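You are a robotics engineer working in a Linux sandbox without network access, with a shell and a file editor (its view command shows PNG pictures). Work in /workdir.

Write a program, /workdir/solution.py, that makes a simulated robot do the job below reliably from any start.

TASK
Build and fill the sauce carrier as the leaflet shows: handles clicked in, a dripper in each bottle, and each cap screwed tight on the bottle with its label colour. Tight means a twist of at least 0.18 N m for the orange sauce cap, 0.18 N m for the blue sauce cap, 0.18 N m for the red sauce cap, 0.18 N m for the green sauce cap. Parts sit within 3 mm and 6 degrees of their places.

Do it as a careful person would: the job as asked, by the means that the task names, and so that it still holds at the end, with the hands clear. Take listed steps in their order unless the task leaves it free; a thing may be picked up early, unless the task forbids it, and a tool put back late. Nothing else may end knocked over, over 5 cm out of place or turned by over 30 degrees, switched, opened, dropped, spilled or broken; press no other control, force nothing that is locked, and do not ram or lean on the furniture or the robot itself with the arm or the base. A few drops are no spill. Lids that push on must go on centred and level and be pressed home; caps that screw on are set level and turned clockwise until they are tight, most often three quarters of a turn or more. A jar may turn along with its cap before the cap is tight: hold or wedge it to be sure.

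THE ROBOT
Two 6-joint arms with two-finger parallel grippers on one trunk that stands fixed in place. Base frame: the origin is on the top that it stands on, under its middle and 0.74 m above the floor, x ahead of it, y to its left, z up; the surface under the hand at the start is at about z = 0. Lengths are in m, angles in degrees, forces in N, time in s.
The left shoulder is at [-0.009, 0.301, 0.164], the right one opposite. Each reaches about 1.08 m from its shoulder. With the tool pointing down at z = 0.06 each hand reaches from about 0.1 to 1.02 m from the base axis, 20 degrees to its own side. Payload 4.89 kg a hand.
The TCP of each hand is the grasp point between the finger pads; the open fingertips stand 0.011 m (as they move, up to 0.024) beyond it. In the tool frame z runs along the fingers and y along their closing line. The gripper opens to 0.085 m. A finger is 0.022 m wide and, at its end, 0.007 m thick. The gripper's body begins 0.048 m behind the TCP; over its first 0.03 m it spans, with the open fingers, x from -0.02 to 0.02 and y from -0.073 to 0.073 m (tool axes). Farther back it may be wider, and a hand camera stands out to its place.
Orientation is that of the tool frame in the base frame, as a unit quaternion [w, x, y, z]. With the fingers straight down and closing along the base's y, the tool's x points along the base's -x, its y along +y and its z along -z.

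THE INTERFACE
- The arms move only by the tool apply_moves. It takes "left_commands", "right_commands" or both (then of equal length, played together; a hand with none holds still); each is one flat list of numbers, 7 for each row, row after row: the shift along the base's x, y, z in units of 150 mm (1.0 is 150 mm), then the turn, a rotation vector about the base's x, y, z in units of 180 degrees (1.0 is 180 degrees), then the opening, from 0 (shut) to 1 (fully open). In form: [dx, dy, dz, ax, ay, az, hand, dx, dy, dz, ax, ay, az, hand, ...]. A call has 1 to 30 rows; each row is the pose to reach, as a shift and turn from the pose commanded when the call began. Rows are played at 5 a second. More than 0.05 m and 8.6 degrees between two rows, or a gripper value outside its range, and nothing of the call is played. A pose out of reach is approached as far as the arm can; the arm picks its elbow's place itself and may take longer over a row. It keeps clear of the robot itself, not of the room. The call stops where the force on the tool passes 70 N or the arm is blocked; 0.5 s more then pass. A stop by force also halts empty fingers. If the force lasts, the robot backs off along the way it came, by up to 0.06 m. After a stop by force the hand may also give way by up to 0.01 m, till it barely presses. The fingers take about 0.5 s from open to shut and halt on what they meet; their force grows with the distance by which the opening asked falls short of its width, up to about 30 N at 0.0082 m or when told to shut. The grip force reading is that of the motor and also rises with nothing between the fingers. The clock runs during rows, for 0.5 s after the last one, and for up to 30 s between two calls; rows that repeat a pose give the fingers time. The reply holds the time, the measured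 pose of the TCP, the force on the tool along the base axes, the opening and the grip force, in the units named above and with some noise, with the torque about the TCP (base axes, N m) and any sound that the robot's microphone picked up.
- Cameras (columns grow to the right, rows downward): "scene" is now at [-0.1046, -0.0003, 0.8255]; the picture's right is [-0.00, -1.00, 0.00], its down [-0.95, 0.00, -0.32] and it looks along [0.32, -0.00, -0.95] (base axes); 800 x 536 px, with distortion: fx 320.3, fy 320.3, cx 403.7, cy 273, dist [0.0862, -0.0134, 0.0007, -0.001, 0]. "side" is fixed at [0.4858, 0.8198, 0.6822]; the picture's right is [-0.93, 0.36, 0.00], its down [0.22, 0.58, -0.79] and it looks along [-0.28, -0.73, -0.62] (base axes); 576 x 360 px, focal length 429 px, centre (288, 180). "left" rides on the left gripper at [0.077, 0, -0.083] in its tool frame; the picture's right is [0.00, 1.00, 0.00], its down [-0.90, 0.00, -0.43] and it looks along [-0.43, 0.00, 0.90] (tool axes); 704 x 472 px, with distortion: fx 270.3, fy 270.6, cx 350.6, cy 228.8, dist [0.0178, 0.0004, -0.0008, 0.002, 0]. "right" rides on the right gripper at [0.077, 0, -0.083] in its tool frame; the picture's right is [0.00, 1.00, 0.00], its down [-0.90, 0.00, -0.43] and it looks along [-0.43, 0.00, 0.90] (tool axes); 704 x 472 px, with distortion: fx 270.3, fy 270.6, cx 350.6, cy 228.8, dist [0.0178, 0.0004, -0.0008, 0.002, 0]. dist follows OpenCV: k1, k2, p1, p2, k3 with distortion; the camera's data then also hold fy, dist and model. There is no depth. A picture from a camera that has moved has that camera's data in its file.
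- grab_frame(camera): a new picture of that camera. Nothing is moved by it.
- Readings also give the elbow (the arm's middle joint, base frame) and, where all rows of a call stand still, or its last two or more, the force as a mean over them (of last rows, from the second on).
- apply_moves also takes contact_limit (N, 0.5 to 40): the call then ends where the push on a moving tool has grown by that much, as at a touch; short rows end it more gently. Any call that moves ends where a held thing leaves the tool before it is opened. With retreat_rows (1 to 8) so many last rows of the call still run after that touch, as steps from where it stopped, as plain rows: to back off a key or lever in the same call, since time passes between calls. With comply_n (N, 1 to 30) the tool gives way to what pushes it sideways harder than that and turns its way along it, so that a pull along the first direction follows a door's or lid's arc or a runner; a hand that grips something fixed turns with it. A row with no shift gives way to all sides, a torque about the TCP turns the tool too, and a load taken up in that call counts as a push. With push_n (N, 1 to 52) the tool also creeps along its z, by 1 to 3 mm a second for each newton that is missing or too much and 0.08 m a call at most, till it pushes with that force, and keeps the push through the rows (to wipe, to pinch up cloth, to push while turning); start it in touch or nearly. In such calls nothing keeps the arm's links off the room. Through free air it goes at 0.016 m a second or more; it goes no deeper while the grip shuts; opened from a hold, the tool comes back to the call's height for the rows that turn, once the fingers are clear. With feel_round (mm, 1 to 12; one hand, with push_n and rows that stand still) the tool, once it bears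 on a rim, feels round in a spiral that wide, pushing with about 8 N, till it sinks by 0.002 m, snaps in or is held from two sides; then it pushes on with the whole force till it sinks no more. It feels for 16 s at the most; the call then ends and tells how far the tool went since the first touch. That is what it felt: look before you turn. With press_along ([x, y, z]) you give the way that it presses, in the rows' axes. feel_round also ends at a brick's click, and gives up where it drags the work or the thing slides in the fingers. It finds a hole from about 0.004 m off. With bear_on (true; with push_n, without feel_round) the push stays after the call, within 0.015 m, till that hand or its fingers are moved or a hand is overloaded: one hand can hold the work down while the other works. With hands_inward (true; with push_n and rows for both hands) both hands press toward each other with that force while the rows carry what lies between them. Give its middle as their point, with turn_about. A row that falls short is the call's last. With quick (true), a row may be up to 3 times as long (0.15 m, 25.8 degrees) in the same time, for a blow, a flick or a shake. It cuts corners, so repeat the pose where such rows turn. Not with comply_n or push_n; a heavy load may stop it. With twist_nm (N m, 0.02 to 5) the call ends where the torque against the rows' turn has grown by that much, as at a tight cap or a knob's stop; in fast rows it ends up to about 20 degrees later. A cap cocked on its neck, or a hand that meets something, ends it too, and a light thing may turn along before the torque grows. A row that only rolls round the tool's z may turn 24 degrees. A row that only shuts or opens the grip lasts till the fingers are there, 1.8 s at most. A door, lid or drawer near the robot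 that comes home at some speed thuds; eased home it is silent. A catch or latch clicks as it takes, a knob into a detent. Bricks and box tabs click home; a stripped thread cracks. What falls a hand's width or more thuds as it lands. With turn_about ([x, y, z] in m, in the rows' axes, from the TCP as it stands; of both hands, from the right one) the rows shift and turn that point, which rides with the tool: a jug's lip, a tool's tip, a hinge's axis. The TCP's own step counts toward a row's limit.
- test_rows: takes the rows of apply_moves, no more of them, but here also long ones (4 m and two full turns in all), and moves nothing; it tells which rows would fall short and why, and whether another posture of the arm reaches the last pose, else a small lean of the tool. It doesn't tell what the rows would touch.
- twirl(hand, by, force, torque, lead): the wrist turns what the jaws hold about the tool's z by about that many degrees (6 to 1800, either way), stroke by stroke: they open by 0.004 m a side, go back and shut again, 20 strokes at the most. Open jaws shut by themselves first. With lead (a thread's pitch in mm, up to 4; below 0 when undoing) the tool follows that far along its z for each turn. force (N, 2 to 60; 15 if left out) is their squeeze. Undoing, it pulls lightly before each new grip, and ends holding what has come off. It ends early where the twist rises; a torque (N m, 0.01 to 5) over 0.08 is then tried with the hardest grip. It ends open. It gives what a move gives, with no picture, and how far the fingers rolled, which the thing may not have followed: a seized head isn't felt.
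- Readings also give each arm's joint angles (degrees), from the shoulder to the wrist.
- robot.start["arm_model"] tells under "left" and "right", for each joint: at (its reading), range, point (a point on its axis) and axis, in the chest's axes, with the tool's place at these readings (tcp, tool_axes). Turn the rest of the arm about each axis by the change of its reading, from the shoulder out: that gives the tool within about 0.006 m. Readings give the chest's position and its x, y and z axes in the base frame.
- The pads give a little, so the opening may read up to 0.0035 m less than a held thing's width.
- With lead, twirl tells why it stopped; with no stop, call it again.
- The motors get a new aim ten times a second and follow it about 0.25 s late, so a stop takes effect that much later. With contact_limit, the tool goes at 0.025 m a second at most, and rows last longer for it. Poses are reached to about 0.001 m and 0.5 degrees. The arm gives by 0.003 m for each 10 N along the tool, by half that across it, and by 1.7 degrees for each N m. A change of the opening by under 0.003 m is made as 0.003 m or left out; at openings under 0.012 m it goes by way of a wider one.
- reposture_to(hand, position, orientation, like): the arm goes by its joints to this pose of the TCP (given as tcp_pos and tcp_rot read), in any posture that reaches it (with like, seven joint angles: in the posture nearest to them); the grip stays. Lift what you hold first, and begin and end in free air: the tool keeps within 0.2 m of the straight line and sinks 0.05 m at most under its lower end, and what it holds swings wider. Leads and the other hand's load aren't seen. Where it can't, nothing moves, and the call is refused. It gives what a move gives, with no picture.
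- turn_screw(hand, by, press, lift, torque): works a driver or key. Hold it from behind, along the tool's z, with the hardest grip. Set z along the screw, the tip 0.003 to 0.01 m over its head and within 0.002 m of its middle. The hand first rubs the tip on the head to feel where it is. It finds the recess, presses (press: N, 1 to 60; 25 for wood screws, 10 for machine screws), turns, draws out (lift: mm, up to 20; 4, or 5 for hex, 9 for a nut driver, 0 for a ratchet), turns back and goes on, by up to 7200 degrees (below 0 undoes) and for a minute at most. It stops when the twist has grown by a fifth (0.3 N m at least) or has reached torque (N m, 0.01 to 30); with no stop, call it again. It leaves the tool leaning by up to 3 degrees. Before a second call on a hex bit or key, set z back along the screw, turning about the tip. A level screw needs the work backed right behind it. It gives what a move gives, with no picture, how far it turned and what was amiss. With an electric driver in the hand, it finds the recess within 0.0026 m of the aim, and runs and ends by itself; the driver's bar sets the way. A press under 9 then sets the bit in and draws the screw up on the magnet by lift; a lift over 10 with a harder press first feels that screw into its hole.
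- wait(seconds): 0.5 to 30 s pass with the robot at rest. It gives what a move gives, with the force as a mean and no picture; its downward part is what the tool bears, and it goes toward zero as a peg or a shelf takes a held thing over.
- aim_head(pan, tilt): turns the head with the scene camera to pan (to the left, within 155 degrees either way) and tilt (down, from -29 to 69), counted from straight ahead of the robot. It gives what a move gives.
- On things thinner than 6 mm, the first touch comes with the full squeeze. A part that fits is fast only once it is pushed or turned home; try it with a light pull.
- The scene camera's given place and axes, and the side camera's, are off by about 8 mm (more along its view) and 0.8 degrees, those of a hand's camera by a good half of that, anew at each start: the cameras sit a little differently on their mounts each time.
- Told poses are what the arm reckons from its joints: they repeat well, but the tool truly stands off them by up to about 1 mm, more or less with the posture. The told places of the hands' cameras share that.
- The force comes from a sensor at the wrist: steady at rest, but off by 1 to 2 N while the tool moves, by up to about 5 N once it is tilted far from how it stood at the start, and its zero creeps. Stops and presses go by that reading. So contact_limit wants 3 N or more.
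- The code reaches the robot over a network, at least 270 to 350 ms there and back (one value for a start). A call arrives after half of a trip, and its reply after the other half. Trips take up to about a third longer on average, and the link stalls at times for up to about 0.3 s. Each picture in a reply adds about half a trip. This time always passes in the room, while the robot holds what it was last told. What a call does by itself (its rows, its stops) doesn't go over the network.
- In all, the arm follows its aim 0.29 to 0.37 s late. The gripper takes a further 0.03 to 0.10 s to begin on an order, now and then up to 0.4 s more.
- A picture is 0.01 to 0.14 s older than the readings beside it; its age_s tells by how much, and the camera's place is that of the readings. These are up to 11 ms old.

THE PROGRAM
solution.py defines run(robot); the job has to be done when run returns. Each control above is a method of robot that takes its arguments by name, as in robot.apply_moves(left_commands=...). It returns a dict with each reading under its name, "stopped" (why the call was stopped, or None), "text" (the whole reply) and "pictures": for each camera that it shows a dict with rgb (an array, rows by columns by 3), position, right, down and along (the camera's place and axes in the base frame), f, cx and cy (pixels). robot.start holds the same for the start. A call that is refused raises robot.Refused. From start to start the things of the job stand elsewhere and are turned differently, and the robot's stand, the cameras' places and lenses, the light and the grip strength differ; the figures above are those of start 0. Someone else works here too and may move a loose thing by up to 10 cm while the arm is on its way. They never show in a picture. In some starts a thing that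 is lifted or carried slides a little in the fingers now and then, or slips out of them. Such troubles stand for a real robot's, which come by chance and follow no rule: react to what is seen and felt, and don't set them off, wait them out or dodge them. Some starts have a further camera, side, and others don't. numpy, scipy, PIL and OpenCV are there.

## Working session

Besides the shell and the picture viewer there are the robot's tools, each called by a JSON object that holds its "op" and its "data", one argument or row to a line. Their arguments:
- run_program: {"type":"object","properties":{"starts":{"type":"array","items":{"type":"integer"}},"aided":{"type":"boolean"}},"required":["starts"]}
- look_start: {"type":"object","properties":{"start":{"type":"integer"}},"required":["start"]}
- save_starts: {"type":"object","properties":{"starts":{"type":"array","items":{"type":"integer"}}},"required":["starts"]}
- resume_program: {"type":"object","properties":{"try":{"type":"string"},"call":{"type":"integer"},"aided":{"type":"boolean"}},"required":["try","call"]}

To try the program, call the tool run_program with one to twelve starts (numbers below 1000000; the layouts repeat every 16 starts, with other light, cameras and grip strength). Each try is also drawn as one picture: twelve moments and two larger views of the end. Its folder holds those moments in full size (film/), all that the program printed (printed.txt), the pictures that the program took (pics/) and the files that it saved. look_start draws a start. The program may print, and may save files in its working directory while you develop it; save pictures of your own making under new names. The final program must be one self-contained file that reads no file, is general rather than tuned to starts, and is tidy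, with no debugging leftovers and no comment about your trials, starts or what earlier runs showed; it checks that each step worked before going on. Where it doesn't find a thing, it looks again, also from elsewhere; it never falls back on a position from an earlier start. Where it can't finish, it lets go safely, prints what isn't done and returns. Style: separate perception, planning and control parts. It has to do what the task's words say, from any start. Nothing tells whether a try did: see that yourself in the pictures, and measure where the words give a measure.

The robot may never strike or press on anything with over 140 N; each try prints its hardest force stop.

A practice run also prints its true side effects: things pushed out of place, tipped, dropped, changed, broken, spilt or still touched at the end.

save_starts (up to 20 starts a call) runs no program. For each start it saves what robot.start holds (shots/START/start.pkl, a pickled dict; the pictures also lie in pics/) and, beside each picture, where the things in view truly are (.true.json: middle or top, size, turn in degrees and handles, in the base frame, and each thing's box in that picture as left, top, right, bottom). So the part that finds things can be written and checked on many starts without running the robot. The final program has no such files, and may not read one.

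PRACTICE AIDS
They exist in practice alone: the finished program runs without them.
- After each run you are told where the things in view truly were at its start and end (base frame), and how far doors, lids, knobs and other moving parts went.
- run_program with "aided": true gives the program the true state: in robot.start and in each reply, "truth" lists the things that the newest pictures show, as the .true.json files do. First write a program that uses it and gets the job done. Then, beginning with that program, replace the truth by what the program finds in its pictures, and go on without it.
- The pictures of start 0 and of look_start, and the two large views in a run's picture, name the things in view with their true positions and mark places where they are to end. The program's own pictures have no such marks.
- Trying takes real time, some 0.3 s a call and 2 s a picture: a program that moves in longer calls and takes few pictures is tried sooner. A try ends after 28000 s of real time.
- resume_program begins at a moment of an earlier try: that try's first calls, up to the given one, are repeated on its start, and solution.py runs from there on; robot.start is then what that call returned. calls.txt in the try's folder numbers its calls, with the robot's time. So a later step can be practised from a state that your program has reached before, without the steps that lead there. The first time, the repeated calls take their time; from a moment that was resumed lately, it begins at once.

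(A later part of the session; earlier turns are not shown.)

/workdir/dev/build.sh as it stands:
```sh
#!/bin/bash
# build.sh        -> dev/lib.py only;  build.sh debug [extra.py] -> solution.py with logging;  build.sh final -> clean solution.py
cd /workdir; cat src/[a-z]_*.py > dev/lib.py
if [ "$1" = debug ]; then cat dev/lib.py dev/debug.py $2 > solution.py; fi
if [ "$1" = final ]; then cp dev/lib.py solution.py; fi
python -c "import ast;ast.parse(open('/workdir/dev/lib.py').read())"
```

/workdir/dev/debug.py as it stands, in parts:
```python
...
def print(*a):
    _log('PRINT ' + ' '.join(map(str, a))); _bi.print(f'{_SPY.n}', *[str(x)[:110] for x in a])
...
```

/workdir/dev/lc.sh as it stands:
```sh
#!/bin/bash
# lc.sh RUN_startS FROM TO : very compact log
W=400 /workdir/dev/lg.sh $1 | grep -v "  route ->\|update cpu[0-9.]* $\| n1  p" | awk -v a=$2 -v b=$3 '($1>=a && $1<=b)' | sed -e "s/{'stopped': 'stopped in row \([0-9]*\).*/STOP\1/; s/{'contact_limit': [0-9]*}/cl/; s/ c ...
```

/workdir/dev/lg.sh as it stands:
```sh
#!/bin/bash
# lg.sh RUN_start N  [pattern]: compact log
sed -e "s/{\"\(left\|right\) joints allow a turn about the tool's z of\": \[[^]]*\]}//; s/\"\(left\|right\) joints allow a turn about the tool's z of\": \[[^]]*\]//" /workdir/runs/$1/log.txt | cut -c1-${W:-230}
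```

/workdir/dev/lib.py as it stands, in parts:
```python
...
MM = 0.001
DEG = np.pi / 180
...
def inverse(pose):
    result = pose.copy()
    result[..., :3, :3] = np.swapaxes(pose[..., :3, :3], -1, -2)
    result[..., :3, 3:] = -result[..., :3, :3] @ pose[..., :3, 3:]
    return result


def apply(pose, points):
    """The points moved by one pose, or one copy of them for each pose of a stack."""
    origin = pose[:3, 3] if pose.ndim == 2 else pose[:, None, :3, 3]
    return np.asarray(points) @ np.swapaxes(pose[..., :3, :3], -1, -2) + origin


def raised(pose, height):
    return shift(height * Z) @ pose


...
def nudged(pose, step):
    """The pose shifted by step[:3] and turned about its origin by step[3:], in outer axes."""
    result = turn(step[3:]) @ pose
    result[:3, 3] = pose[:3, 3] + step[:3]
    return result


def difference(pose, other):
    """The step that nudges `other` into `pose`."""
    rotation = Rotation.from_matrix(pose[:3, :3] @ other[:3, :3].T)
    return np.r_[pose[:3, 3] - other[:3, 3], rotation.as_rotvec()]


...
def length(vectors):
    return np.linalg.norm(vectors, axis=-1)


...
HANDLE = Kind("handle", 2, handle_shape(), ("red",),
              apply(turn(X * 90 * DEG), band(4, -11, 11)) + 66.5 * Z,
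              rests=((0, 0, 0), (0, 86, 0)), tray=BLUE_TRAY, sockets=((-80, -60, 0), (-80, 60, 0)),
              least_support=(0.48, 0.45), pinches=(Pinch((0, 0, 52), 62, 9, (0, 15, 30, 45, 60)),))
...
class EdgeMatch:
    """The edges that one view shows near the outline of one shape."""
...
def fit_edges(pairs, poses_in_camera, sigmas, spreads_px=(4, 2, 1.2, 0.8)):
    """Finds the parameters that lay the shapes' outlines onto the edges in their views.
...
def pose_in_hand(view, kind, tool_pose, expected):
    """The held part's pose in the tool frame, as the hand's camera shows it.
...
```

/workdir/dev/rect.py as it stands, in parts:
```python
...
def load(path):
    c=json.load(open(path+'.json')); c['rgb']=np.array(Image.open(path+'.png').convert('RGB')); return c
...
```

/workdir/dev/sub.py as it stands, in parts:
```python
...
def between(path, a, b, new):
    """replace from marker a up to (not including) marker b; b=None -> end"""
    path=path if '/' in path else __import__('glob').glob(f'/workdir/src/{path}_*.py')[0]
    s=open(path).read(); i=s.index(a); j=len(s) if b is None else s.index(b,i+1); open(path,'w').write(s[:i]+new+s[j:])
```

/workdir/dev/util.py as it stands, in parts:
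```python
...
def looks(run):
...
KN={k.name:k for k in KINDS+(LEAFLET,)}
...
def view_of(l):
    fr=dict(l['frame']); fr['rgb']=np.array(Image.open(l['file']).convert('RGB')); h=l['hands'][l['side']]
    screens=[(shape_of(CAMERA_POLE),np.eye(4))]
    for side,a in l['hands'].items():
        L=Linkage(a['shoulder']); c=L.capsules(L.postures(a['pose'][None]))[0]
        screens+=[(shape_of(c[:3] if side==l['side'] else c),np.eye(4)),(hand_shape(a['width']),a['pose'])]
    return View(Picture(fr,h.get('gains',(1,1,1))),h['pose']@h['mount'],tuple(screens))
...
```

View /workdir/pics/a.png

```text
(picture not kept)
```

```bash
cd /workdir
dev/lc.sh 026_start53 680 696 | cut -c1-190; echo; dev/lc.sh 026_start60 62 70 | cut -c1-190; echo; dev/lc.sh 026_start50 120 175 | grep -v "mv \|route\|go_to" | cut -c1-190
```

```text
680 mv r n14 p[-184.8 -715.7 341.9] w0.0 F[ 0.9 -1.1 -0.1] T[0.18 0.1 0.01] 
680 route [ 2.62 0.36 0.42 0. -0. -0. ] [ 1.09 0.17 0.21 -0. -0. -1.09] 0.0760 []
681 mv l n22 p[259. 510.6 135.5] w75.9 F[0.3 1. 0.2] T[-0.19 0.03 0. ] 
682 closeup True < handle [255.2 509.9 4. ] y-0.2 up1.00 loose> moved[0.28 0.21 0.02] sup0.54 true-est[-0.2 0.1 0.1] yaw0.0 tilt0
683 mv l n3 p[255.5 509.8 105.7] w75.9 F[0.6 0.4 0.4] T[-0.06 0.09 0. ] 
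684 mv l n10 cl p[254.8 509.8 65.1] w75.9 F[0.8 0.2 0.2] T[-0.04 0.12 -0.01] 
688 mv l n2 p[254.9 509.9 65.3] w60.3 F[ 0.4 -0.1 0. ] T[0.02 0.05 0. ] 
689 mv l n5 p[255.2 509.7 125.1] w60.3 F[ 0.1 0.4 -1.1] T[-0.08 0.01 -0.04] 
689 insert left handle(128.4, 0, 53) [0. 0. 0.]
690 inhand handle [0. 0. 0. 0. 0. 0.] sup0.63 true-est[-0.6 0.2 -0.1] yaw0.0 tilt0
690 route [ 1.09 0.17 0.2 -0. 0.01 -1.1 ] [-0.48 0.5 0.23 0.01 -0. 0.11] 0.0603 [[-0.01 0.02 -0.01] [-0. -0.03 0.06] [-0. 0.03 0.06]
691 mv l n7 p[413.3 629.2 188. ] w58.5 F[0.6 0.2 0.2] T[-0.08 0.08 -0.02] {'heard': 'thud'}
692 mv l n17 p[414.8 625.6 188.1] w0.0 F[ 1. 0.4 -0.4] T[-0.08 0.14 -0.01] STOP1
692 PRINT Setback: the handle slipped out of the fingers.
692 recover 
692 find base handle
692 go_to_see [0.37 0.56 0.02] 0.2400 []
692 route [ 0.86 0.39 0.27 0. -0.01 -0.98] [ 0.83 0.31 0.34 -0. -0. -0.83] 0.0000 []
693 mv l n4 p[369.9 560. 259.7] w0.0 F[0.4 0.7 0.2] T[-0.09 0.08 -0.02] 
694 update ~< handle [487.4 419.3 19.3] y-158.6 up-0.14 loose> true-est[ 0.8 0.1 -2. ] yaw1.0 tilt93
694 PRINT Setback: no hand can bring the handle.
694 recover 
694 find base handle
694 go_to_see [0.45 0.44 0.02] 0.2400 []
694 route [ 0.83 0.31 0.34 -0. 0. -0.83] [ 0.4 0.37 0.34 -0. -0. -0.92] 0.0000 []
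695 mv l n6 p[450.3 440.1 259.6] w0.0 F[ 0.3 0.9 -0.2] T[-0.15 0.05 -0.02] 
696 update ~< handle [487.8 419. 19.3] y-157.6 up-0.14 loose> true-est[ 1.2 0.2 -2. ] yaw1.0 tilt93
696 PRINT Setback: no hand can bring the handle.
696 recover 
696 find base handle
696 go_to_see [0.41 0.44 0.02] 0.2400 []
696 route [ 0.4 0.37 0.34 -0. -0. -0.93] [ 0.45 0.32 0.34 -0. -0. -0.97] 0.0000 []

64 mv l n2 p[396.7 649.4 60.8] w6.1 F[-0.8 -0.4 0.6] T[ 0.07 -0.02 0.08] 
65 mv l n5 p[396.5 649. 120.9] w6.1 F[ 0.2 0. -0.6] T[-0.01 0.01 0. ] 
65 insert left slat(0, 30.65, 12) [ 0. -0. 0.]
66 inhand slat [-0.09 -0.05 16.5 0. 0. 0. ] sup0.65 true-est[ 0.6 0.1 -3.1] yaw-90.0 tilt1
66 route [ 0.93 0.39 0.2 0.01 -0. 0.63] [-0.16 0.3 0.25 0.01 -0. 0.36] 0.0061 [[ 0.12 -0. 0.07] [-0.12 0. 0.02] [-0. 0. 0.07]
67 mv l n10 p[381.6 332.3 178.1] w6.1 F[ 0.2 1. -0.2] T[-0.15 0.04 0. ] 
68 mv l n7 p[334.9 242.6 167.7] w0.0 F[-0.1 0. 0.6] T[-0.01 -0.01 0.01] STOP7
68 PRINT Setback: the slat slipped out of the fingers.
68 recover 
68 find base slat
68 go_to_see [0.33 0.24 0.02] 0.2400 []
68 route [-0.16 0.3 0.25 0. 0.01 0.38] [-0.63 0.34 0.31 0.03 0.31 1.68] 0.0000 []
69 mv l n8 p[292.5 175.7 248.4] w0.0 F[0.9 0.2 0.3] T[-0.03 0.11 0.03] 
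70 go_to_see [0.33 0.64 0.02] 0.2400 [[0.24 0.09 0.32]]
70 route [-0.63 0.34 0.31 0.03 0.31 1.68] [ 1.08 0.32 0.34 -0. 0. 1.54] 0.0000 []

125 PRINT Setback: the divider slipped out of the fingers.
125 recover 
127 find base divider
127 pick_up < divider [285.3 988.2 4. ] y89.9 up1.00 loose> T(left w5 lean0 c0.48)
127 stand_before left < divider [285.3 988.2 4. ] y89.9 up1.00 loose> [-0. 0. 61.3] 0.0260
129 closeup True < divider [285.2 987.4 4. ] y89.9 up1.00 loose> moved[-0.08 -0.75 -0.05] sup0.51 true-est[-0.2 0.6 0. ] yaw-90.0 tilt0
133 insert left divider(-57, 0, 12) [0. 0. 0.]
134 inhand divider [0. 0. 0. 0. 0. 0.] sup0.65 true-est[-0.4 0.1 -0.3] yaw-90.0 tilt0
137 inhand divider [0. 0. 0. 0. 0. 0.] sup0.85 true-est[-0.5 -0.2 -0.1] yaw179.0 tilt0
137 closeup True < base [308. 589.3 0. ] y-91.2 up1.00 loose> moved[ 0. 0. -0.] sup0.80 true-est[-0. 0.7 -0. ] yaw-91.0 tilt0
138 lower_load left [309.2 646.3 12. ] 0.0580
146 lower_load -> 0.0004
149 closeup True < divider [308.8 646.5 12. ] y-1.1 up1.00 fitted> moved[-0.41 0.24 0.09] sup0.49 true-est[ 0.2 0.5 -0. ] yaw179.0 tilt0
149 find base divider
161 update ~< divider [284.4 899. 4. ] y90.0 up1.00 loose> true-est[-1.4 1. 0. ] yaw-90.0 tilt3
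161 pick_up < divider [284.4 899. 4. ] y90.0 up1.00 loose> T(left w5 lean0 c0.54)
161 stand_before left < divider [284.4 899. 4. ] y90.0 up1.00 loose> [ 0. -0. 61.3] 0.0260
163 closeup False < divider [284.4 899. 4. ] y90.0 up1.00 loose?> moved[0. 0. 0.] sup0.18 true-est[-1.4 1. 0. ] yaw-90.0 tilt3
163 PRINT Setback: the left arm does not see the divider where it was.
163 recover 
163 find base divider
167 update ~< divider [283.9 899.7 4. ] y89.8 up1.00 loose> true-est[-0.9 0.3 0. ] yaw-90.0 tilt3
167 pick_up < divider [283.9 899.7 4. ] y89.8 up1.00 loose> T(left w5 lean0 c0.96)
167 stand_before left < divider [283.9 899.7 4. ] y89.8 up1.00 loose> [-0. 0. 61.3] 0.0260
169 closeup False < divider [283.9 899.7 4. ] y89.8 up1.00 loose?> moved[0. 0. 0.] sup0.41 true-est[-0.9 0.3 0. ] yaw-90.0 tilt3
169 PRINT Setback: the left arm does not see the divider where it was.
169 recover 
169 find base divider
171 update ~< divider [284.7 900.2 4. ] y90.0 up1.00 loose> true-est[-1.7 -0.2 0. ] yaw-90.0 tilt3
171 pick_up < divider [284.7 900.2 4. ] y90.0 up1.00 loose> T(left w5 lean0 c2.23)
171 stand_before left < divider [284.7 900.2 4. ] y90.0 up1.00 loose> [-0. 0. 61.3] 0.0260
173 closeup False < divider [284.7 900.2 4. ] y90.0 up1.00 loose?> moved[0. 0. 0.] sup0.31 true-est[-1.7 -0.2 0. ] yaw-90.0 tilt3
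173 PRINT Setback: the left arm does not see the divider where it was.
173 recover 
173 find base divider
```

```bash
cd /workdir && sed -n 1,200p src/c_kit.py
```

```text
# ======================================================================================
# The kit and the hand
# ======================================================================================

def mirrored(spans_list, axis):
    """The boxes and their mirror images along one axis."""
    flipped = [[(-high, -low) if index == axis else (low, high)
                for index, (low, high) in enumerate(spans)] for spans in spans_list]
    return list(spans_list) + flipped


def base_shape():
    end = [[(119.3, 137.3), (-45, 45), (12, 72)], [(112.1, 119.3), (-26.9, 26.9), (12, 72)]]
    end += mirrored([[(112.1, 119.3), (34.4, 45), (12, 72)]], 1)
    shape = Shape(2.5).boxes([[(-137.3, 137.3), (-48, 48), (0, 12)]] + mirrored(end, 0))
    for hole in grid((-128.4, 128.4), (-28.1, 28.1), [0]):
        shape.rings([(72, 3.5)], shift(hole * MM))
    return shape


def slat_shape():
    teeth = mirrored([[(3.6, 53.4), (-3, 3), (0, 55)], [(60.6, 118), (-3, 3), (0, 55)]], 0)
    return Shape(1.5).boxes([[(-118, 118), (-3, 3), (0, 30)]] + teeth)


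def divider_shape():
    hooks = mirrored([[(34.3, 40), (-2.5, 2.5), (20, 30)]], 0)
    return Shape(1.25).boxes([[(-40, 40), (-2.5, 2.5), (30, 56)],
                              [(-26.5, 26.5), (-2.5, 2.5), (0, 30)]] + hooks)


def handle_shape():
    grip, across = [(-15.4, 7.4), (15.4, 7.4)], shift(66.5 * MM * Z) @ turn(X * 90 * DEG)
    shape = Shape().lathe(grip, across).rings(grip, across)
    wire = np.array([(0, 28.1, 0), (0, 28.1, 55), (0, 26.6, 60.8), (0, 22.4, 65), (0, 16, 66.5)])
    for half in wire, wire * [1, -1, 1]:
        for start, step in zip(half, np.diff(half, axis=0)):
            frame = shift(start * MM) @ turn(-X * np.arctan2(step[1], step[2]))
            shape.lathe([(0, 2.9), (length(step), 2.9)], frame)
    return shape


def bottle_shape():
    profile = [(0, 22.6), (18, 22.6), (42, 21.6), (58, 23.2), (82, 23.2), (100, 17.8),
               (120, 10), (130, 10), (130, 10.9), (142, 10.9)]
    return Shape().lathe(profile).rings([(0, 22.6), (59.3, 23.2), (76.3, 23.2), (142, 10.9), (142, 7.4)])


def dripper_shape():
    profile = [(0, 6.75), (9.3, 6.75), (9.3, 10.1), (12, 10.1), (12, 6.15), (22, 6.15)]
    return Shape(1).lathe(profile).rings([(0, 6.75), (12, 10.1), (22, 6.15), (22, 1.7)])


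def cap_shape():
    profile = [(0, 14.65), (30, 14.65)]
    return Shape(1.5).lathe(profile).rings(profile)


def tray_shape(half_x, half_y, racks=()):
    shape = Shape(5).boxes(racks)
    floor = [[(-half_x, half_x), (-half_y, half_y), (0, 4)]]
    rims = mirrored([[(half_x - 4, half_x), (-half_y, half_y), (4, 12)]], 0)
    rims += mirrored([[(-half_x, half_x), (half_y - 4, half_y), (4, 12)]], 1)
    for x, y in (half_x, half_y), (-half_x, -half_y):
        shape.lines([(x, -0.88 * y, 12), (x, 0.88 * y, 12)])
        shape.lines([(-0.9 * x, y, 12), (0.9 * x, y, 12)])
    return shape.boxes(floor + rims, creases=False)


def leaflet_shape():
    """The room that the leaning leaflet takes, with its origin in the middle of its lower edge."""
    return Shape().boxes([[(0, 10), (-225, 225), (0, 305)]], turn(Y * 30 * DEG), creases=False)


@dataclass(frozen=True)
class Pinch:
    """A way to hold a part, in millimetres and degrees.

    The pads meet the part `width` apart, on either side of `point`, and the fingertips reach `bite`
    beyond that point. The hand comes from above and closes along the part's y, unless it is `turned`
    from there, and it may lean about its closing line by any of the `leans`.
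    With `on_shoulder`, the fingertips rest on a shoulder of the part, so that it can't tilt.
    """
    point: tuple
    width: float
    bite: float
    leans: tuple
    turned: tuple = (0, 0, 0)
    on_shoulder: bool = False


@dataclass(eq=False)
class Kind:
    """What things of one sort have in common.

    `skin` lists points of the surface (mm) that show one of the `colours`, and `tints` tell
    the sauces apart. `rests` are the turns (degrees) from upright in which it can lie, rising, and
    `spins` the turns about its own z that change nothing. Things that are hard to spot are first
    sought on their `tray`, which may have `sockets` for them (x, y in mm, yaw in degrees). A thing
    counts as seen with `least_in_sight` of its outline in sight, and `least_support` (upright, lying)
    of that on edges. Where its ends are alike in outline, `hole` tells which has a dark hole (0 below,
    1 above) and the radius of the rim round it (mm). The first of the `pinches` is the one to fit it
    with; the others, the surest first, serve to stand it up.
    """
    name: str
    count: int
    shape: Shape
    colours: tuple = ()
    skin: np.ndarray = None
    tints: tuple = ()
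    rests: tuple = ((0, 0, 0),)
    spins: tuple = (0, 180)
    tray: "Kind" = None
    sockets: tuple = ()
    viewing_distance: float = 0.24
    least_in_sight: float = 0.6
    least_support: tuple = ()
    hole: tuple = ()
    pinches: tuple = ()

    @property
    def is_round(self):
        return len(self.spins) > 2

    @property
    def sight(self):
        """How far a camera can make out such a thing."""
        return 2.2 * self.viewing_distance

    @cached_property
    def resting_poses(self):
        """One pose for each way of lying, on a floor at z = 0 with the middle over the origin."""
        turns = turn(np.array(self.rests) * DEG) @ shift(-self.shape.middle)
        return shift(-apply(turns, self.shape.corners).min(axis=1) * Z) @ turns


def band(radius, *heights):
    return np.vstack([circle(6) * radius + Z * height for height in heights])


ANY_SPIN = tuple(range(0, 360, 15))
END_TO_END, TOP_TO_BOTTOM = (0, 0, -90), (90, 0, 0)
SAUCES = ("orange", "blue", "red", "green")
RACKS = [[(50, 131.5), (-126, 126), (4, 18.5)], [(-12, 12), (-120, 120), (4, 18)],
         [(-95, -64.5), (-110, 110), (4, 22)]]
TRAY_FLOOR = 4 * MM
SOCKET_LEAN = 9 * DEG
CAP_WIDTH = 29.7 * MM
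LOOSE, HELD, FITTED = "loose", "held", "fitted"

LEAFLET = Kind("leaflet", 1, leaflet_shape())
BLUE_TRAY = Kind("blue tray", 1, tray_shape(147.5, 133, RACKS), ("slate",),
                 grid((-125, -40, 30), np.linspace(-110, 110, 6), [4]), spins=(0,), least_support=(0.58,))
WHITE_TRAY = Kind("white tray", 1, tray_shape(149, 120.5), ("white",),
                  grid(np.linspace(-130, 130, 5), np.linspace(-105, 105, 4), [4]),
                  least_in_sight=0.7, least_support=(0.68,))
BASE = Kind("base", 1, base_shape(), ("walnut",),
            np.r_[grid((-90, -30, 30, 90), (-20, 20), [12]), grid((-128, 128), (-40, 0, 40), [72])],
            least_in_sight=0.45, least_support=(0.58,),
            pinches=(Pinch((124.7, 0, 60), 25.2, 14, (0, 15), END_TO_END),))
SLAT = Kind("slat", 2, slat_shape(), ("wood",), grid((-105, -80, -30, 30, 80, 105), [0], (35, 54)),
            rests=((0, 0, 0), (0, 90, 0), (90, 0, 0)), tray=BLUE_TRAY, sockets=((62, 0, 90), (120, 0, 90)),
            least_in_sight=0.45, least_support=(0.45, 0.55),
            pinches=(Pinch((0, 0, 44), 6, 12, (0, 15, 30)), Pinch((20, 0, 44), 6, 10, (45, 60)),
                     Pinch((0, 0, 27.5), 55, -8.6, (45,), TOP_TO_BOTTOM),
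                     Pinch((0, 0, 27.5), 55, 1.6, (0,), TOP_TO_BOTTOM)))
DIVIDER = Kind("divider", 3, divider_shape(), ("wood",), grid((-30, -10, 10, 30), [0], (36, 55)),
               rests=((0, 0, 0), (90, 0, 0)), tray=BLUE_TRAY,
               sockets=((0, -88, 90), (0, 0, 90), (0, 88, 90)),
               least_in_sight=0.45, least_support=(0.52, 0.6),
               pinches=(Pinch((0, 0, 47), 5, 10, (0, 15, 30)), Pinch((0, 0, 30), 80, -9.1, (45,), END_TO_END),
                        Pinch((0, 0, 34), 80, -2.8, (70, 110), END_TO_END),
                        Pinch((0, 0, 34), 80, 1.1, (90,), END_TO_END)))
HANDLE = Kind("handle", 2, handle_shape(), ("red",),
              apply(turn(X * 90 * DEG), band(4, -11, 11)) + 66.5 * Z,
              rests=((0, 0, 0), (0, 86, 0)), tray=BLUE_TRAY, sockets=((-80, -60, 0), (-80, 60, 0)),
              least_support=(0.48, 0.45), pinches=(Pinch((0, 0, 52), 62, 9, (0, 15, 30, 45, 60)),))
BOTTLE = Kind("bottle", 4, bottle_shape(), ("orange", "white", "red", "green"),
              np.r_[band(16, 15), band(16, 92), band(11, 106)],
              tints=((0.33, 0.36), (0.06, 0.13), (0.78, 0.5), (0.02, 0.48)),
              rests=((0, 0, 0), (0, 90, 0)), spins=ANY_SPIN, least_in_sight=0.7, least_support=(0.48, 0.5),
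              pinches=(Pinch((0, 0, 135), 22.4, 13, (0, 15, 30)),
                       Pinch((0, 0, 66), 46.4, 14, (30, 45, 60, 90, 115)),
                       Pinch((0, 0, 70), 46.4, 6, (45, 60, 90, 115)), Pinch((0, 0, 14), 45.2, 7, (70, 90, 115))))
DRIPPER = Kind("dripper", 4, dripper_shape(), ("white",), np.r_[band(8, 12), band(4.5, 22)],
               rests=((0, 0, 0), (0, 70, 0), (0, 110, 0)), spins=ANY_SPIN,
               tray=WHITE_TRAY, viewing_distance=0.14, least_in_sight=0.8, least_support=(0.36, 0.42), hole=(1, 4),
               pinches=(Pinch((0, 0, 18), 12.5, 6.2, (0,), on_shoulder=True),
                        Pinch((0, 0, 10.7), 20.2, 3, (35, 60, 90, 120)),
                        Pinch((0, 0, 6), 20.2, 3, (90,)), Pinch((0, 0, 15.5), 20.2, 3, (90,))))
CAP = Kind("cap", 4, cap_shape(), SAUCES, np.r_[band(10, 8), band(10, 28)],
           tints=((0.46, 0.54), (-0.3, -0.32), (1.0, 0.17), (-0.32, 0.38)),
           rests=((0, 0, 0), (0, 90, 0)), spins=ANY_SPIN, least_in_sight=0.7, least_support=(0.6, 0.71),
           pinches=(Pinch((0, 0, 20), 29.7, 8, (0, 15, 30, 45, 60)),))
TRAYS = (BLUE_TRAY, WHITE_TRAY)
FIXTURES = TRAYS + (BASE,)
PARTS = (BOTTLE, CAP, HANDLE, SLAT, DIVIDER, DRIPPER)
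KINDS = FIXTURES + PARTS
```

```bash
cd /workdir
for f in runs/0{17,19,20,22,25,26}_start*/log.txt; do grep -B3 "slipped out" $f | grep -q . && awk -v f=${f:5:11} '/INJECT/{inj=$1} /pick_up/{what=$4$5$6} / mv /{pp=p; p=$0} /slipped out/{ if ($1-inj>8 || !inj) {split(pp,a,"F\\["); split(p,b,"F\\["); match(p,/row [0-9]+/); print f, what, "|", a[1], "|", b[1], substr(p,RSTART,RLENGTH), (p~/thud/?"thud":"")}}' $f; done | sed 's/  */ /g' | cut -c1-190; sed -n 200,275p src/c_kit.py
```

```text
017_start0/ <redbottle[ | 207 542 mv r n5 p[ -46.7 -182.3 89.2] w44.8 | 209 548 mv r n12 p[ -43. -173. 260.6] w0.0 row 12 thud
017_start2/ <slat[346.7 | 57 151 mv l n2 p[346.8 899.8 59.6] w6.0 | 58 153 mv l n5 p[346.6 899.7 117.5] w0.0 row 5 
019_start22 <bluebottle[440.8 | 212 466 mv l n2 p[440.8 189. 150.4] w22.4 | 213 468 mv l n5 p[440.6 189.3 210.5] w0.0 row 5 
019_start23 <divider[334.4 | 104 246 mv l n2 p[334.6 362.9 66.1] w4.8 | 105 248 mv l n5 p[334.7 362.9 125.1] w0.0 row 5 
020_start0/ <divider[286. | 181 637 mv r n2 p[286.2 212. 65.7] w4.8 | 182 639 mv r n5 p[286. 211.9 121.1] w0.0 row 5 
020_start17 <divider[334.9 | 116 220 mv l n2 p[335. 361.6 65.4] w4.9 | 117 222 mv l n5 p[335.2 361.6 125.2] w0.0 row 5 
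020_start18 <redbottle[79. | 363 722 mv l n13 p[224.6 80.8 252.5] w21.6 | 364 724 mv l n5 p[223.7 80.6 88.4] w0.0 row 5 
020_start21 <divider[335.8 | 92 194 mv l n2 p[335.3 450. 65.5] w4.8 | 93 196 mv l n5 p[334.9 449.9 123.6] w0.0 row 5 
020_start22 <divider[334.7 | 128 302 mv l n2 p[335.3 932.4 66.1] w4.8 | 129 304 mv l n5 p[335.5 932.3 125.4] w0.0 row 5 
020_start29 <redbottle[120. | 247 482 mv l n2 p[120.6 -88.2 145.8] w22.4 | 248 484 mv l n5 p[120.8 -88.1 203.3] w0.0 row 5 
022_start32 <bluebottle[ | 212 566 mv r n2 p[ 389.9 -358.8 150.2] w22.4 | 213 568 mv r n5 p[ 389.4 -358.9 210.2] w0.0 row 5 
022_start34 <slat[404.7 | 68 189 mv l n2 p[405.1 899.8 60.7] w5.9 | 69 191 mv l n5 p[405.3 899.8 120.7] w0.0 row 5 
022_start38 <divider[333.1 | 89 223 mv l n2 p[333.4 756.6 65.7] w4.8 | 90 225 mv l n5 p[333.1 756.5 125.4] w0.0 row 5 
022_start40 <divider[334.9 | 121 264 mv l n2 p[334.1 637.8 65.3] w4.8 | 122 266 mv l n5 p[333.9 637.4 125.3] w0.0 row 5 
025_start33 <slat[397.1 | 50 122 mv l n2 p[397. 450.6 60.5] w6.1 | 51 124 mv l n5 p[396.6 450.3 120.1] w0.0 row 5 
025_start35 <divider[334.2 | 116 247 mv l n2 p[335.2 450.6 65. ] w4.8 | 117 249 mv l n5 p[334.9 450.4 124.8] w0.0 row 5 
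025_start39 <redbottle[ | 214 457 mv l n2 p[ 44.4 -96.2 146.6] w22.5 | 215 459 mv l n5 p[ 44.5 -95.7 202.1] w0.0 row 5 
025_start43 <divider[335.1 | 177 350 mv l n5 p[334.3 361.6 125.8] w4.8 | 179 352 mv l n2 p[335. 361.7 167.4] w0.0 
025_start45 <divider[335.2 | 85 182 mv l n2 p[335.3 363.6 65.1] w4.7 | 86 184 mv l n5 p[334.6 363.4 125.4] w0.0 row 5 
025_start46 <slat[396.7 | 54 132 mv l n2 p[397.2 449.9 60.2] w6.0 | 55 134 mv l n5 p[397. 449.3 120.2] w0.0 row 5 
026_start35 <orangebottle[ | 145 321 mv l n2 p[ 300.4 -209.3 150.1] w22.5 | 146 323 mv l n5 p[ 300.4 -209.5 209.9] w0.0 row 5 
026_start50 <divider[285.9 | 124 354 mv l n2 p[285.4 900.2 65.2] w4.8 | 125 356 mv l n5 p[285.1 899.9 125.3] w0.0 
026_start53 <divider[335. | 120 262 mv l n2 p[335.5 537.7 65.2] w4.8 | 121 264 mv l n5 p[335.1 537.7 124.7] w0.0 row 5 
026_start53 <handle[259.1 | 691 1487 mv l n7 p[413.3 629.2 188. ] w58.5 | 692 1488 mv l n17 p[414.8 625.6 188.1] w0.0 row 1 
026_start59 <divider[334.3 | 113 270 mv l n2 p[334.8 450. 64.7] w4.7 | 114 272 mv l n5 p[334.4 449.7 121.4] w0.0 row 5 
026_start60 <slat[397.7 | 67 181 mv l n10 p[381.6 332.3 178.1] w6.1 | 68 183 mv l n7 p[334.9 242.6 167.7] w0.0 row 7 
KINDS = FIXTURES + PARTS


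@dataclass(eq=False)
class Thing:
    """One thing, as last seen.

    `extent` tells how much outline that sighting rested on, and `tints` holds the tints of all
    sightings. A thing that sits in a socket or a seat has a `carrier`, and goes along with it.
    """
    kind: Kind
    pose: np.ndarray
    tints: tuple = ()
    support: float = 0.0
    extent: float = 0.0
    sauce: str = ""
    doubted: bool = False
    state: str = LOOSE
    carrier: "Thing" = None

    @property
    def middle(self):
        return apply(self.pose, self.kind.shape.middle)

    @property
    def top(self):
        return apply(self.pose, self.kind.shape.bounds.high * Z)

    @property
    def corners(self):
        return apply(self.pose, self.kind.shape.corners)

    def distance(self, points):
        return self.kind.shape.distance(apply(inverse(self.pose), points))

    def overlaps(self, other):
        return any(a.distance(apply(b.pose, b.kind.shape.cores)).min() < -MM
                   for a, b in ((self, other), (other, self)))


def fingertip(width):
    """How far the fingertips stand beyond the TCP at this opening."""
    return -0.0328 + np.sqrt(0.0572 ** 2 - (width / 2 - 0.0057) ** 2)


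def hand_shape(width):
    """The fingers, their links and the palm in the tool frame."""
    gap, tip = width / 2 / MM, fingertip(width) / MM
    finger = [[(-11, 11), (gap, gap + 7), (tip - 37.5, tip)],
              [(-7.5, 7.5), (gap + 7, gap + 13), (tip - 37.5, tip - 6)],
              [(-14, 14), (gap, gap + 32), (tip - 55, tip - 37.5)],
              [(-19, 19), (max(gap * 0.6, 5), 72), (-90, tip - 55)]]
    return Shape(50).boxes(mirrored(finger, 1) + [[(-20, 20), (-45, 45), (-90, -54)]])


def open_fingers():
    """The edges of the fully open fingers that a hand's camera sees."""
    shape = Shape(1.5)
    for chain in ([(10.54, 49.82, -25), (10.62, 49.75, -10)],
                  [(10.81, 49.48, -1), (10.74, 49.45, 6)],
                  [(10.05, 48.91, 8.63), (10.05, 42.74, 8.57)],
                  [(6, 42.85, 10.9), (-6, 42.85, 10.9)],
                  [(-11.28, 42.98, 5), (-11.48, 43.07, -25)],
                  [(9.17, 28.03, -50.98), (8.88, 19.59, -60.48)],
                  [(11.22, 74.8, -46.08), (11.88, 74.36, -38.16)],
                  [(8.18, 65.77, -34.24), (8.33, 60.65, -32.52)]):
        shape.lines(chain).lines(np.array(chain) * [1, -1, 1])
    return shape


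OPEN_FINGERS = open_fingers()
CAMERA_HOUSINGS = Shape().boxes([[(60, 98), (-21, 21), (-120, -78)], [(-55, -33), (-20, 20), (-125, -80)]],
                                creases=False)
FULLY_OPEN = 0.085
SIDES = ("left", "right")
OTHER = {"left": "right", "right": "left"}
```

```bash
cd /workdir && sed -n 1,267p src/d_vision.py | sed -n '/^class View/,/^def measure_mount/p'; grep -n "crosswise" -A8 src/b_geometry.py | head -30
```

```text
class View:
    """A picture, its camera's pose, and the (shape, pose) pairs known to be in the way."""
    picture: Picture
    pose: np.ndarray
    screens: tuple = ()

    @property
    def eye(self):
        return self.pose[:3, 3]

    def past(self, things):
        """The same view, with these things in the way too."""
        screens = [(thing.kind.shape, thing.pose) for thing in things]
        return View(self.picture, self.pose, (*self.screens, *screens))

    def project(self, points):
        return self.picture.pixels_of(apply(inverse(self.pose), points))

    def shows(self, points, border=3):
        """Which points lie inside the picture and behind none of its screens."""
        pixels = self.project(points)
        seen = np.all((pixels >= border) & (pixels < self.picture.size - border), axis=-1)
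        seen &= (points - self.eye) @ self.pose[:3, 2] > 0.02
        short_of_points = points + 2.5 * MM * unit(self.eye - points)
        for shape, pose in self.screens:
            back = inverse(pose)
            seen[seen] = ~shape.hides(apply(back, self.eye), apply(back, short_of_points[seen]), MM)
        return seen

    @cached_property
    def open_pixels(self):
        """A map of the pixels that no screen covers, for quick tests. Flat screens don't count."""
        mask = np.ones(self.picture.size[::-1], np.uint8)
        for shape, pose in self.screens:
            for corners in (apply(pose, solid.corners) for solid in shape.solids):
                if corners[:, 2].max() > 0.025 and ((corners - self.eye) @ self.pose[:3, 2]).max() > 0:
                    pixels = np.clip(self.project(corners), -2e4, 2e4).astype(np.int32)
                    cv2.fillConvexPoly(mask, cv2.convexHull(pixels), 0)
        return mask

    def share(self, values, pixels, least=0.6):
        """The mean of each row's values at open pixels; it fades as fewer than `least` are open."""
        seen = sample(self.open_pixels, pixels, cv2.INTER_NEAREST)
        return (values * seen).mean(axis=-1) / np.maximum(seen.mean(axis=-1), least)


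class EdgeMatch:
    """The edges that one view shows near the outline of one shape."""

    STEP = 0.5

    def __init__(self, view, shape, pose, spread_px):
        points, tangents = shape.outline(apply(inverse(pose), view.eye))
        seen = view.shows(apply(pose, points))
        self.picture, self.points, self.spread = view.picture, points[seen], spread_px
        self.in_sight = seen.mean()
        self.pixels = view.project(apply(pose, self.points))
        along = view.project(apply(pose, self.points + tangents[seen] * shape.spacing)) - self.pixels
        self.weights = np.minimum(length(along) / 3, 1)
        self.normals = unit(along[:, ::-1] * [-1, 1])
        reach = np.ceil(2.5 * spread_px) + 1
        steps = np.arange(-reach, reach + self.STEP, self.STEP)
        probes = self.pixels[:, None] + steps[:, None] * self.normals[:, None]
        across, beside = view.picture.edge_strength(probes, self.normals[:, None])
        before, here, after = across[:, :-2], across[:, 1:-1], across[:, 2:]
        peak = (here > before) & (here >= after) & (here > 2 * beside[:, 1:-1])
        bend = np.where(peak, before - 2 * here + after, -1)
        self.offsets = steps[1:-1] + peak * self.STEP * 0.5 * (before - after) / bend
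        self.trust = trust_in(peak * here / sample(view.picture.level, self.pixels)[:, None])

    def moved(self, pose_in_camera):
        """How far each outline point moves across its edge if the shape has this pose."""
        pixels = self.picture.pixels_of(apply(pose_in_camera, self.points))
        return np.sum((pixels - self.pixels) * self.normals, axis=1)

    def pull(self, moved=0.0):
        """For each point: how far the likely edge lies off, and how well it is supported."""
        gaps = self.offsets - np.reshape(moved, (-1, 1))
        likelihood = self.trust * np.exp(-0.5 * (gaps / self.spread) ** 2)
        sharp = likelihood ** 2
        return (sharp * gaps).sum(axis=1) / (sharp.sum(axis=1) + 1e-12), likelihood.max(axis=1)

    @property
    def mean_support(self):
        return self.weights @ self.pull()[1] / (self.weights.sum() + 1)

    @property
    def support(self):
        return support_of([self])


def support_of(matches):
    """The share of the outlines in sight that lies on edges, in the direction where it is least."""
    whole, backed = np.eye(2), np.zeros((2, 2))
    for match in matches:
        weighted = match.normals.T * match.weights
        whole += weighted @ match.normals
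        backed += weighted * match.pull()[1] @ match.normals
    return np.linalg.eigvals(np.linalg.solve(whole, backed)).real.min()


def fit_edges(pairs, poses_in_camera, sigmas, spreads_px=(4, 2, 1.2, 0.8)):
    """Finds the parameters that lay the shapes' outlines onto the edges in their views.

    `pairs` lists (view, shape); `poses_in_camera(parameters)` gives a pose for each pair;
    `sigmas` tells how far each parameter is expected to stray from zero.
    """
    sigmas = np.asarray(sigmas, float)
    free = np.diag(sigmas)[sigmas > 0]
    state = np.zeros(len(free))
    for spread in spreads_px:
        matches = [EdgeMatch(view, shape, view.pose @ pose, spread)
                   for (view, shape), pose in zip(pairs, poses_in_camera(state @ free))]
        probes = [poses_in_camera(state @ free + 0.01 * direction) for direction in free]
        slopes = [np.stack([match.moved(probe[index]) / 0.01 for probe in probes], axis=1)
                  for index, match in enumerate(matches)]
        step = np.zeros(len(free))
        for _ in range(6):
            normal, gradient = np.eye(len(free)), -(state + step)
            for match, slope in zip(matches, slopes):
                gaps, support = match.pull(slope @ step)
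                weights = match.weights * support / (support + 0.3)
                normal += slope.T @ (slope * weights[:, None])
                gradient += slope.T @ (gaps * weights)
            step += np.linalg.solve(normal, gradient)
        state += step
    return state @ free


def measure_mount(pictures):
230:    def crosswise(self):
231-        """The same shape with only the edges along its y; the others tell little when seen edge-on."""
232-        shape, along_y = copy.copy(self), np.abs(self.tangents[:, 1]) > 0.99
233-        shape.points, shape.tangents = self.points[along_y], self.tangents[along_y]
234-        return shape
235-
236-    @cached_property
237-    def middle(self):
238-        return (self.bounds.low + self.bounds.high) / 2
```

```bash
cd /workdir/dev && cat > t_slide.py <<'E'
# dataset of in-hand looks with the true slide (relative to the pose at grasp)
from util import *
import os
out=[]
for d in sorted(glob.glob('/workdir/runs/02[256]_start*')):
    run=d.split('/')[-1]; L=looks(run); first=None
    for l in L:
        h=l['hands'][l['side']]
        if h['load'] is None: first=None; continue
        if first is None or first[0]!=h['load']: first=[h['load'],h['load_pose'],0]
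        else: first[2]+=1
        if first[2]>1 or not l['file']: continue
        k=KN[l['things'][h['load']]['kind']]; mid=apply(h['pose']@first[1],k.shape.middle)
        c=[x for x in l['truth'] or [] if {'cap':' cap'}.get(k.name,k.name) in x['name']]
        if not c: continue
        x=min(c,key=lambda x:length(np.array(x['centre'])-mid)); e=(np.array(x['centre'])-mid)*1000
        if length(e)>60: continue
        out.append(dict(run=run,l={q:v for q,v in l.items() if q not in('truth','things')},kind=k.name,grasp=first[1],k=first[2],e=e,tilt=x.get('tilt',0)))
pickle.dump(out,open('inhand.pkl','wb'))
for o in out:
    if o['e'][2]<-2.5: print(o['run'][1:],o['l']['n'],o['kind'],o['k'],o['e'].round(1),o['tilt'],end=' | ')
import collections; print(collections.Counter(o['kind'] for o in out))
E
time python t_slide.py
```

```text
22_start18 181 bottle 1 [ 0.2  0.3 -3. ] 0 | 22_start18 251 bottle 0 [ 0.5  0.5 -3.4] 0 | 22_start18 254 bottle 1 [-0.4 -0.5 -2.8] 0 | 22_start32 269 bottle 1 [ 0.  -1.1 -3.7] 0 | 22_start34 82 slat 1 [-0.   0.1 -2.7] 0 | 22_start34 103 divider 1 [-0.1  0.1 -5.3] 0 | 22_start34 215 bottle 1 [-0.3  0.6 -4. ] 86 | 22_start34 280 bottle 1 [-0.6 -0.1 -3.1] 0 | 22_start34 743 handle 0 [ -0.1  -0.3 -10.6] 0 | 22_start34 747 handle 1 [  0.2   0.8 -10.7] 0 | 22_start36 68 slat 0 [-0.1 -0.1 -8. ] 0 | 22_start36 71 slat 1 [-0.3 -0.2 -6.9] 0 | 22_start40 684 handle 1 [-0.2 -1.  -2.6] 1 | 22_start41 59 slat 0 [-0.3  0.8 -6.3] 0 | 22_start41 62 slat 1 [ -0.2  -0.6 -11.2] 0 | 22_start47 162 divider 1 [ 0.1  0.9 -5.5] 1 | 25_start33 123 divider 1 [-0.5 -0.2 -5.6] 0 | 25_start35 156 divider 1 [-0.9  0.2 -6.1] 0 | 25_start39 163 bottle 1 [-0.7  1.9 -3. ] 1 | 25_start39 250 bottle 1 [ 0.5  1.  -3.7] 1 | 25_start39 604 handle 0 [-0.5  0.1 -2.5] 0 | 25_start39 607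 handle 1 [-0.9  0.1 -3.2] 0 | 25_start43 79 divider 1 [-0.2  0.6 -5.2] 0 | 25_start46 95 divider 1 [ 0.4 -0.1 -6.8] 0 | 25_start46 680 handle 1 [ 1.   0.4 -3.1] 1 | 25_start57 118 divider 1 [ 0. -1. -7.] 1 | 26_start35 128 divider 1 [-0.  -0.1 -6.1] 0 | 26_start53 31 slat 1 [ 0.2 -0.1 -4.2] 0 | 26_start53 79 divider 1 [-0.   0.2 -2.7] 0 | 26_start53 170 bottle 0 [ 1.9  5.7 -5.3] 90 | 26_start53 172 bottle 1 [-1.   4.4 -6.6] 4 | 26_start57 134 divider 1 [-0.6 -0.9 -7.7] 0 | 26_start57 216 bottle 1 [-0.2 -0.4 -5.7] 0 | 26_start60 66 slat 0 [  0.6   0.1 -19.6] 1 | Counter({'bottle': 248, 'dripper': 218, 'divider': 191, 'slat': 135, 'handle': 91, 'cap': 3})
real	0m9.024s
user	0m7.370s
sys	0m0.264s
```

```bash
cd /workdir/dev && cat sub.py && cat > tmp.py <<'E'
from sub import *
between('e','def pose_in_hand','def stances','''def pose_in_hand(view, kind, tool_pose, as_grasped):
    """The held part's pose in the tool frame, as the hand's camera shows it.

    The part may have slid down between the pads, and a handle's round legs may have twisted there.
    Either has to show clearly.
    """
    shape = kind.shape if kind.shape.cones else kind.shape.crosswise
    sigmas = [0.5 * MM, 0.5 * MM, 0.4 * MM, 0, 0, 2.5 * DEG * (kind is HANDLE)]

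    def fitted(slide):
        pose = raised(tool_pose @ as_grasped, -slide)
        step = fit_edges([(view, shape)], lambda step: [inverse(view.pose) @ nudged(pose, step)], sigmas,
                         (3, 2, 1.2) if kind is HANDLE else (2, 1.2))
        support = EdgeMatch(view, shape, nudged(pose, step), 1).mean_support
        twist = step[5] * (abs(step[5]) > 0.8 * DEG)
        return support - 0.14 if slide else max(support, 0.3), nudged(pose, np.r_[0, 0, 0, twist * Z])

    return inverse(tool_pose) @ max(map(fitted, np.arange(0, 23, 1.5) * MM), key=lambda fit: fit[0])[1]


''')
E
python tmp.py; cd ..; dev/build.sh; cd dev; cat > t_slide2.py <<'E'
from util import *
D=pickle.load(open('inhand.pkl','rb')); t0=time.time(); n=0
for i,o in enumerate(D):
    if o['e'][2]>-2.5 and (i%int(sys.argv[1])) and not (o['run'],o['l']['n']) in (('026_start56',124),('026_start58',71),('025_start56',33)): continue
    l=o['l']; h=l['hands'][l['side']]; k=KN[o['kind']]; n+=1
    r=pose_in_hand(view_of(l),k,h['pose'],o['grasp']); d=difference(h['pose']@r,h['pose']@o['grasp'])/U
    if abs(d[2]-o['e'][2])>2.4 or o['e'][2]<-9 or abs(d[5])>1.5: print(o['run'][1:],l['n'],o['kind'],o['k'],'true',o['e'][2].round(1),'est',d[[2,5]].round(1),end=' | ')
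print(n,time.time()-t0)
E
timeout 560 python t_slide2.py 1
```

```text
def sub(path, old, new, count=1):
    path=path if '/' in path else __import__('glob').glob(f'/workdir/src/{path}_*.py')[0]
    s=open(path).read(); assert old in s, (path, old[:70]); open(path,'w').write(s.replace(old,new,count))
def between(path, a, b, new):
    """replace from marker a up to (not including) marker b; b=None -> end"""
    path=path if '/' in path else __import__('glob').glob(f'/workdir/src/{path}_*.py')[0]
    s=open(path).read(); i=s.index(a); j=len(s) if b is None else s.index(b,i+1); open(path,'w').write(s[:i]+new+s[j:])
22_start18 234 bottle 1 true 4.5 est [0. 0.] | 22_start18 251 bottle 0 true -3.4 est [-6. -0.] | 22_start18 254 bottle 1 true -2.8 est [0. 0.] | 22_start20 208 bottle 1 true 4.5 est [ 0. -0.] | 22_start32 269 bottle 1 true -3.7 est [-0. -0.] | 22_start34 215 bottle 1 true -4.0 est [ 0. -0.] | 22_start34 280 bottle 1 true -3.1 est [0. 0.] | 22_start34 743 handle 0 true -10.6 est [-10.5   0. ] | 22_start34 747 handle 1 true -10.7 est [-13.5  -0. ] | 22_start36 200 bottle 1 true 5.3 est [-0. -0.] | 22_start40 684 handle 1 true -2.6 est [0.  1.4] | 22_start40 724 handle 1 true -1.5 est [-0.  -2.6] | 22_start41 62 slat 1 true -11.2 est [-10.5  -0. ] | 25_start39 163 bottle 1 true -3.0 est [-0. -0.] | 25_start39 250 bottle 1 true -3.7 est [ 0. -0.] | 25_start39 604 handle 0 true -2.5 est [-0.   5.3] | 25_start39 607 handle 1 true -3.2 est [0.  4.8] | 25_start46 680 handle 1 true -3.1 est [-0.  -3.1] | 25_start57 118 divider 1 true -7.0 est [-10.5   0. ] | 26_start53 79 divider 1 true -2.7 est [-0. -0.] | 26_start53 170 bottle 0 true -5.3 est [-0. -0.] | 26_start53 172 bottle 1 true -6.6 est [-0.  0.] | 26_start56 127 divider 1 true 0.1 est [-22.5   0. ] | 26_start57 216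 bottle 1 true -5.7 est [-0. -0.] | 26_start58 71 slat 0 true -0.2 est [-10.5   0. ] | 26_start60 66 slat 0 true -19.6 est [-19.5   0. ] | 886 235.63823461532593
```

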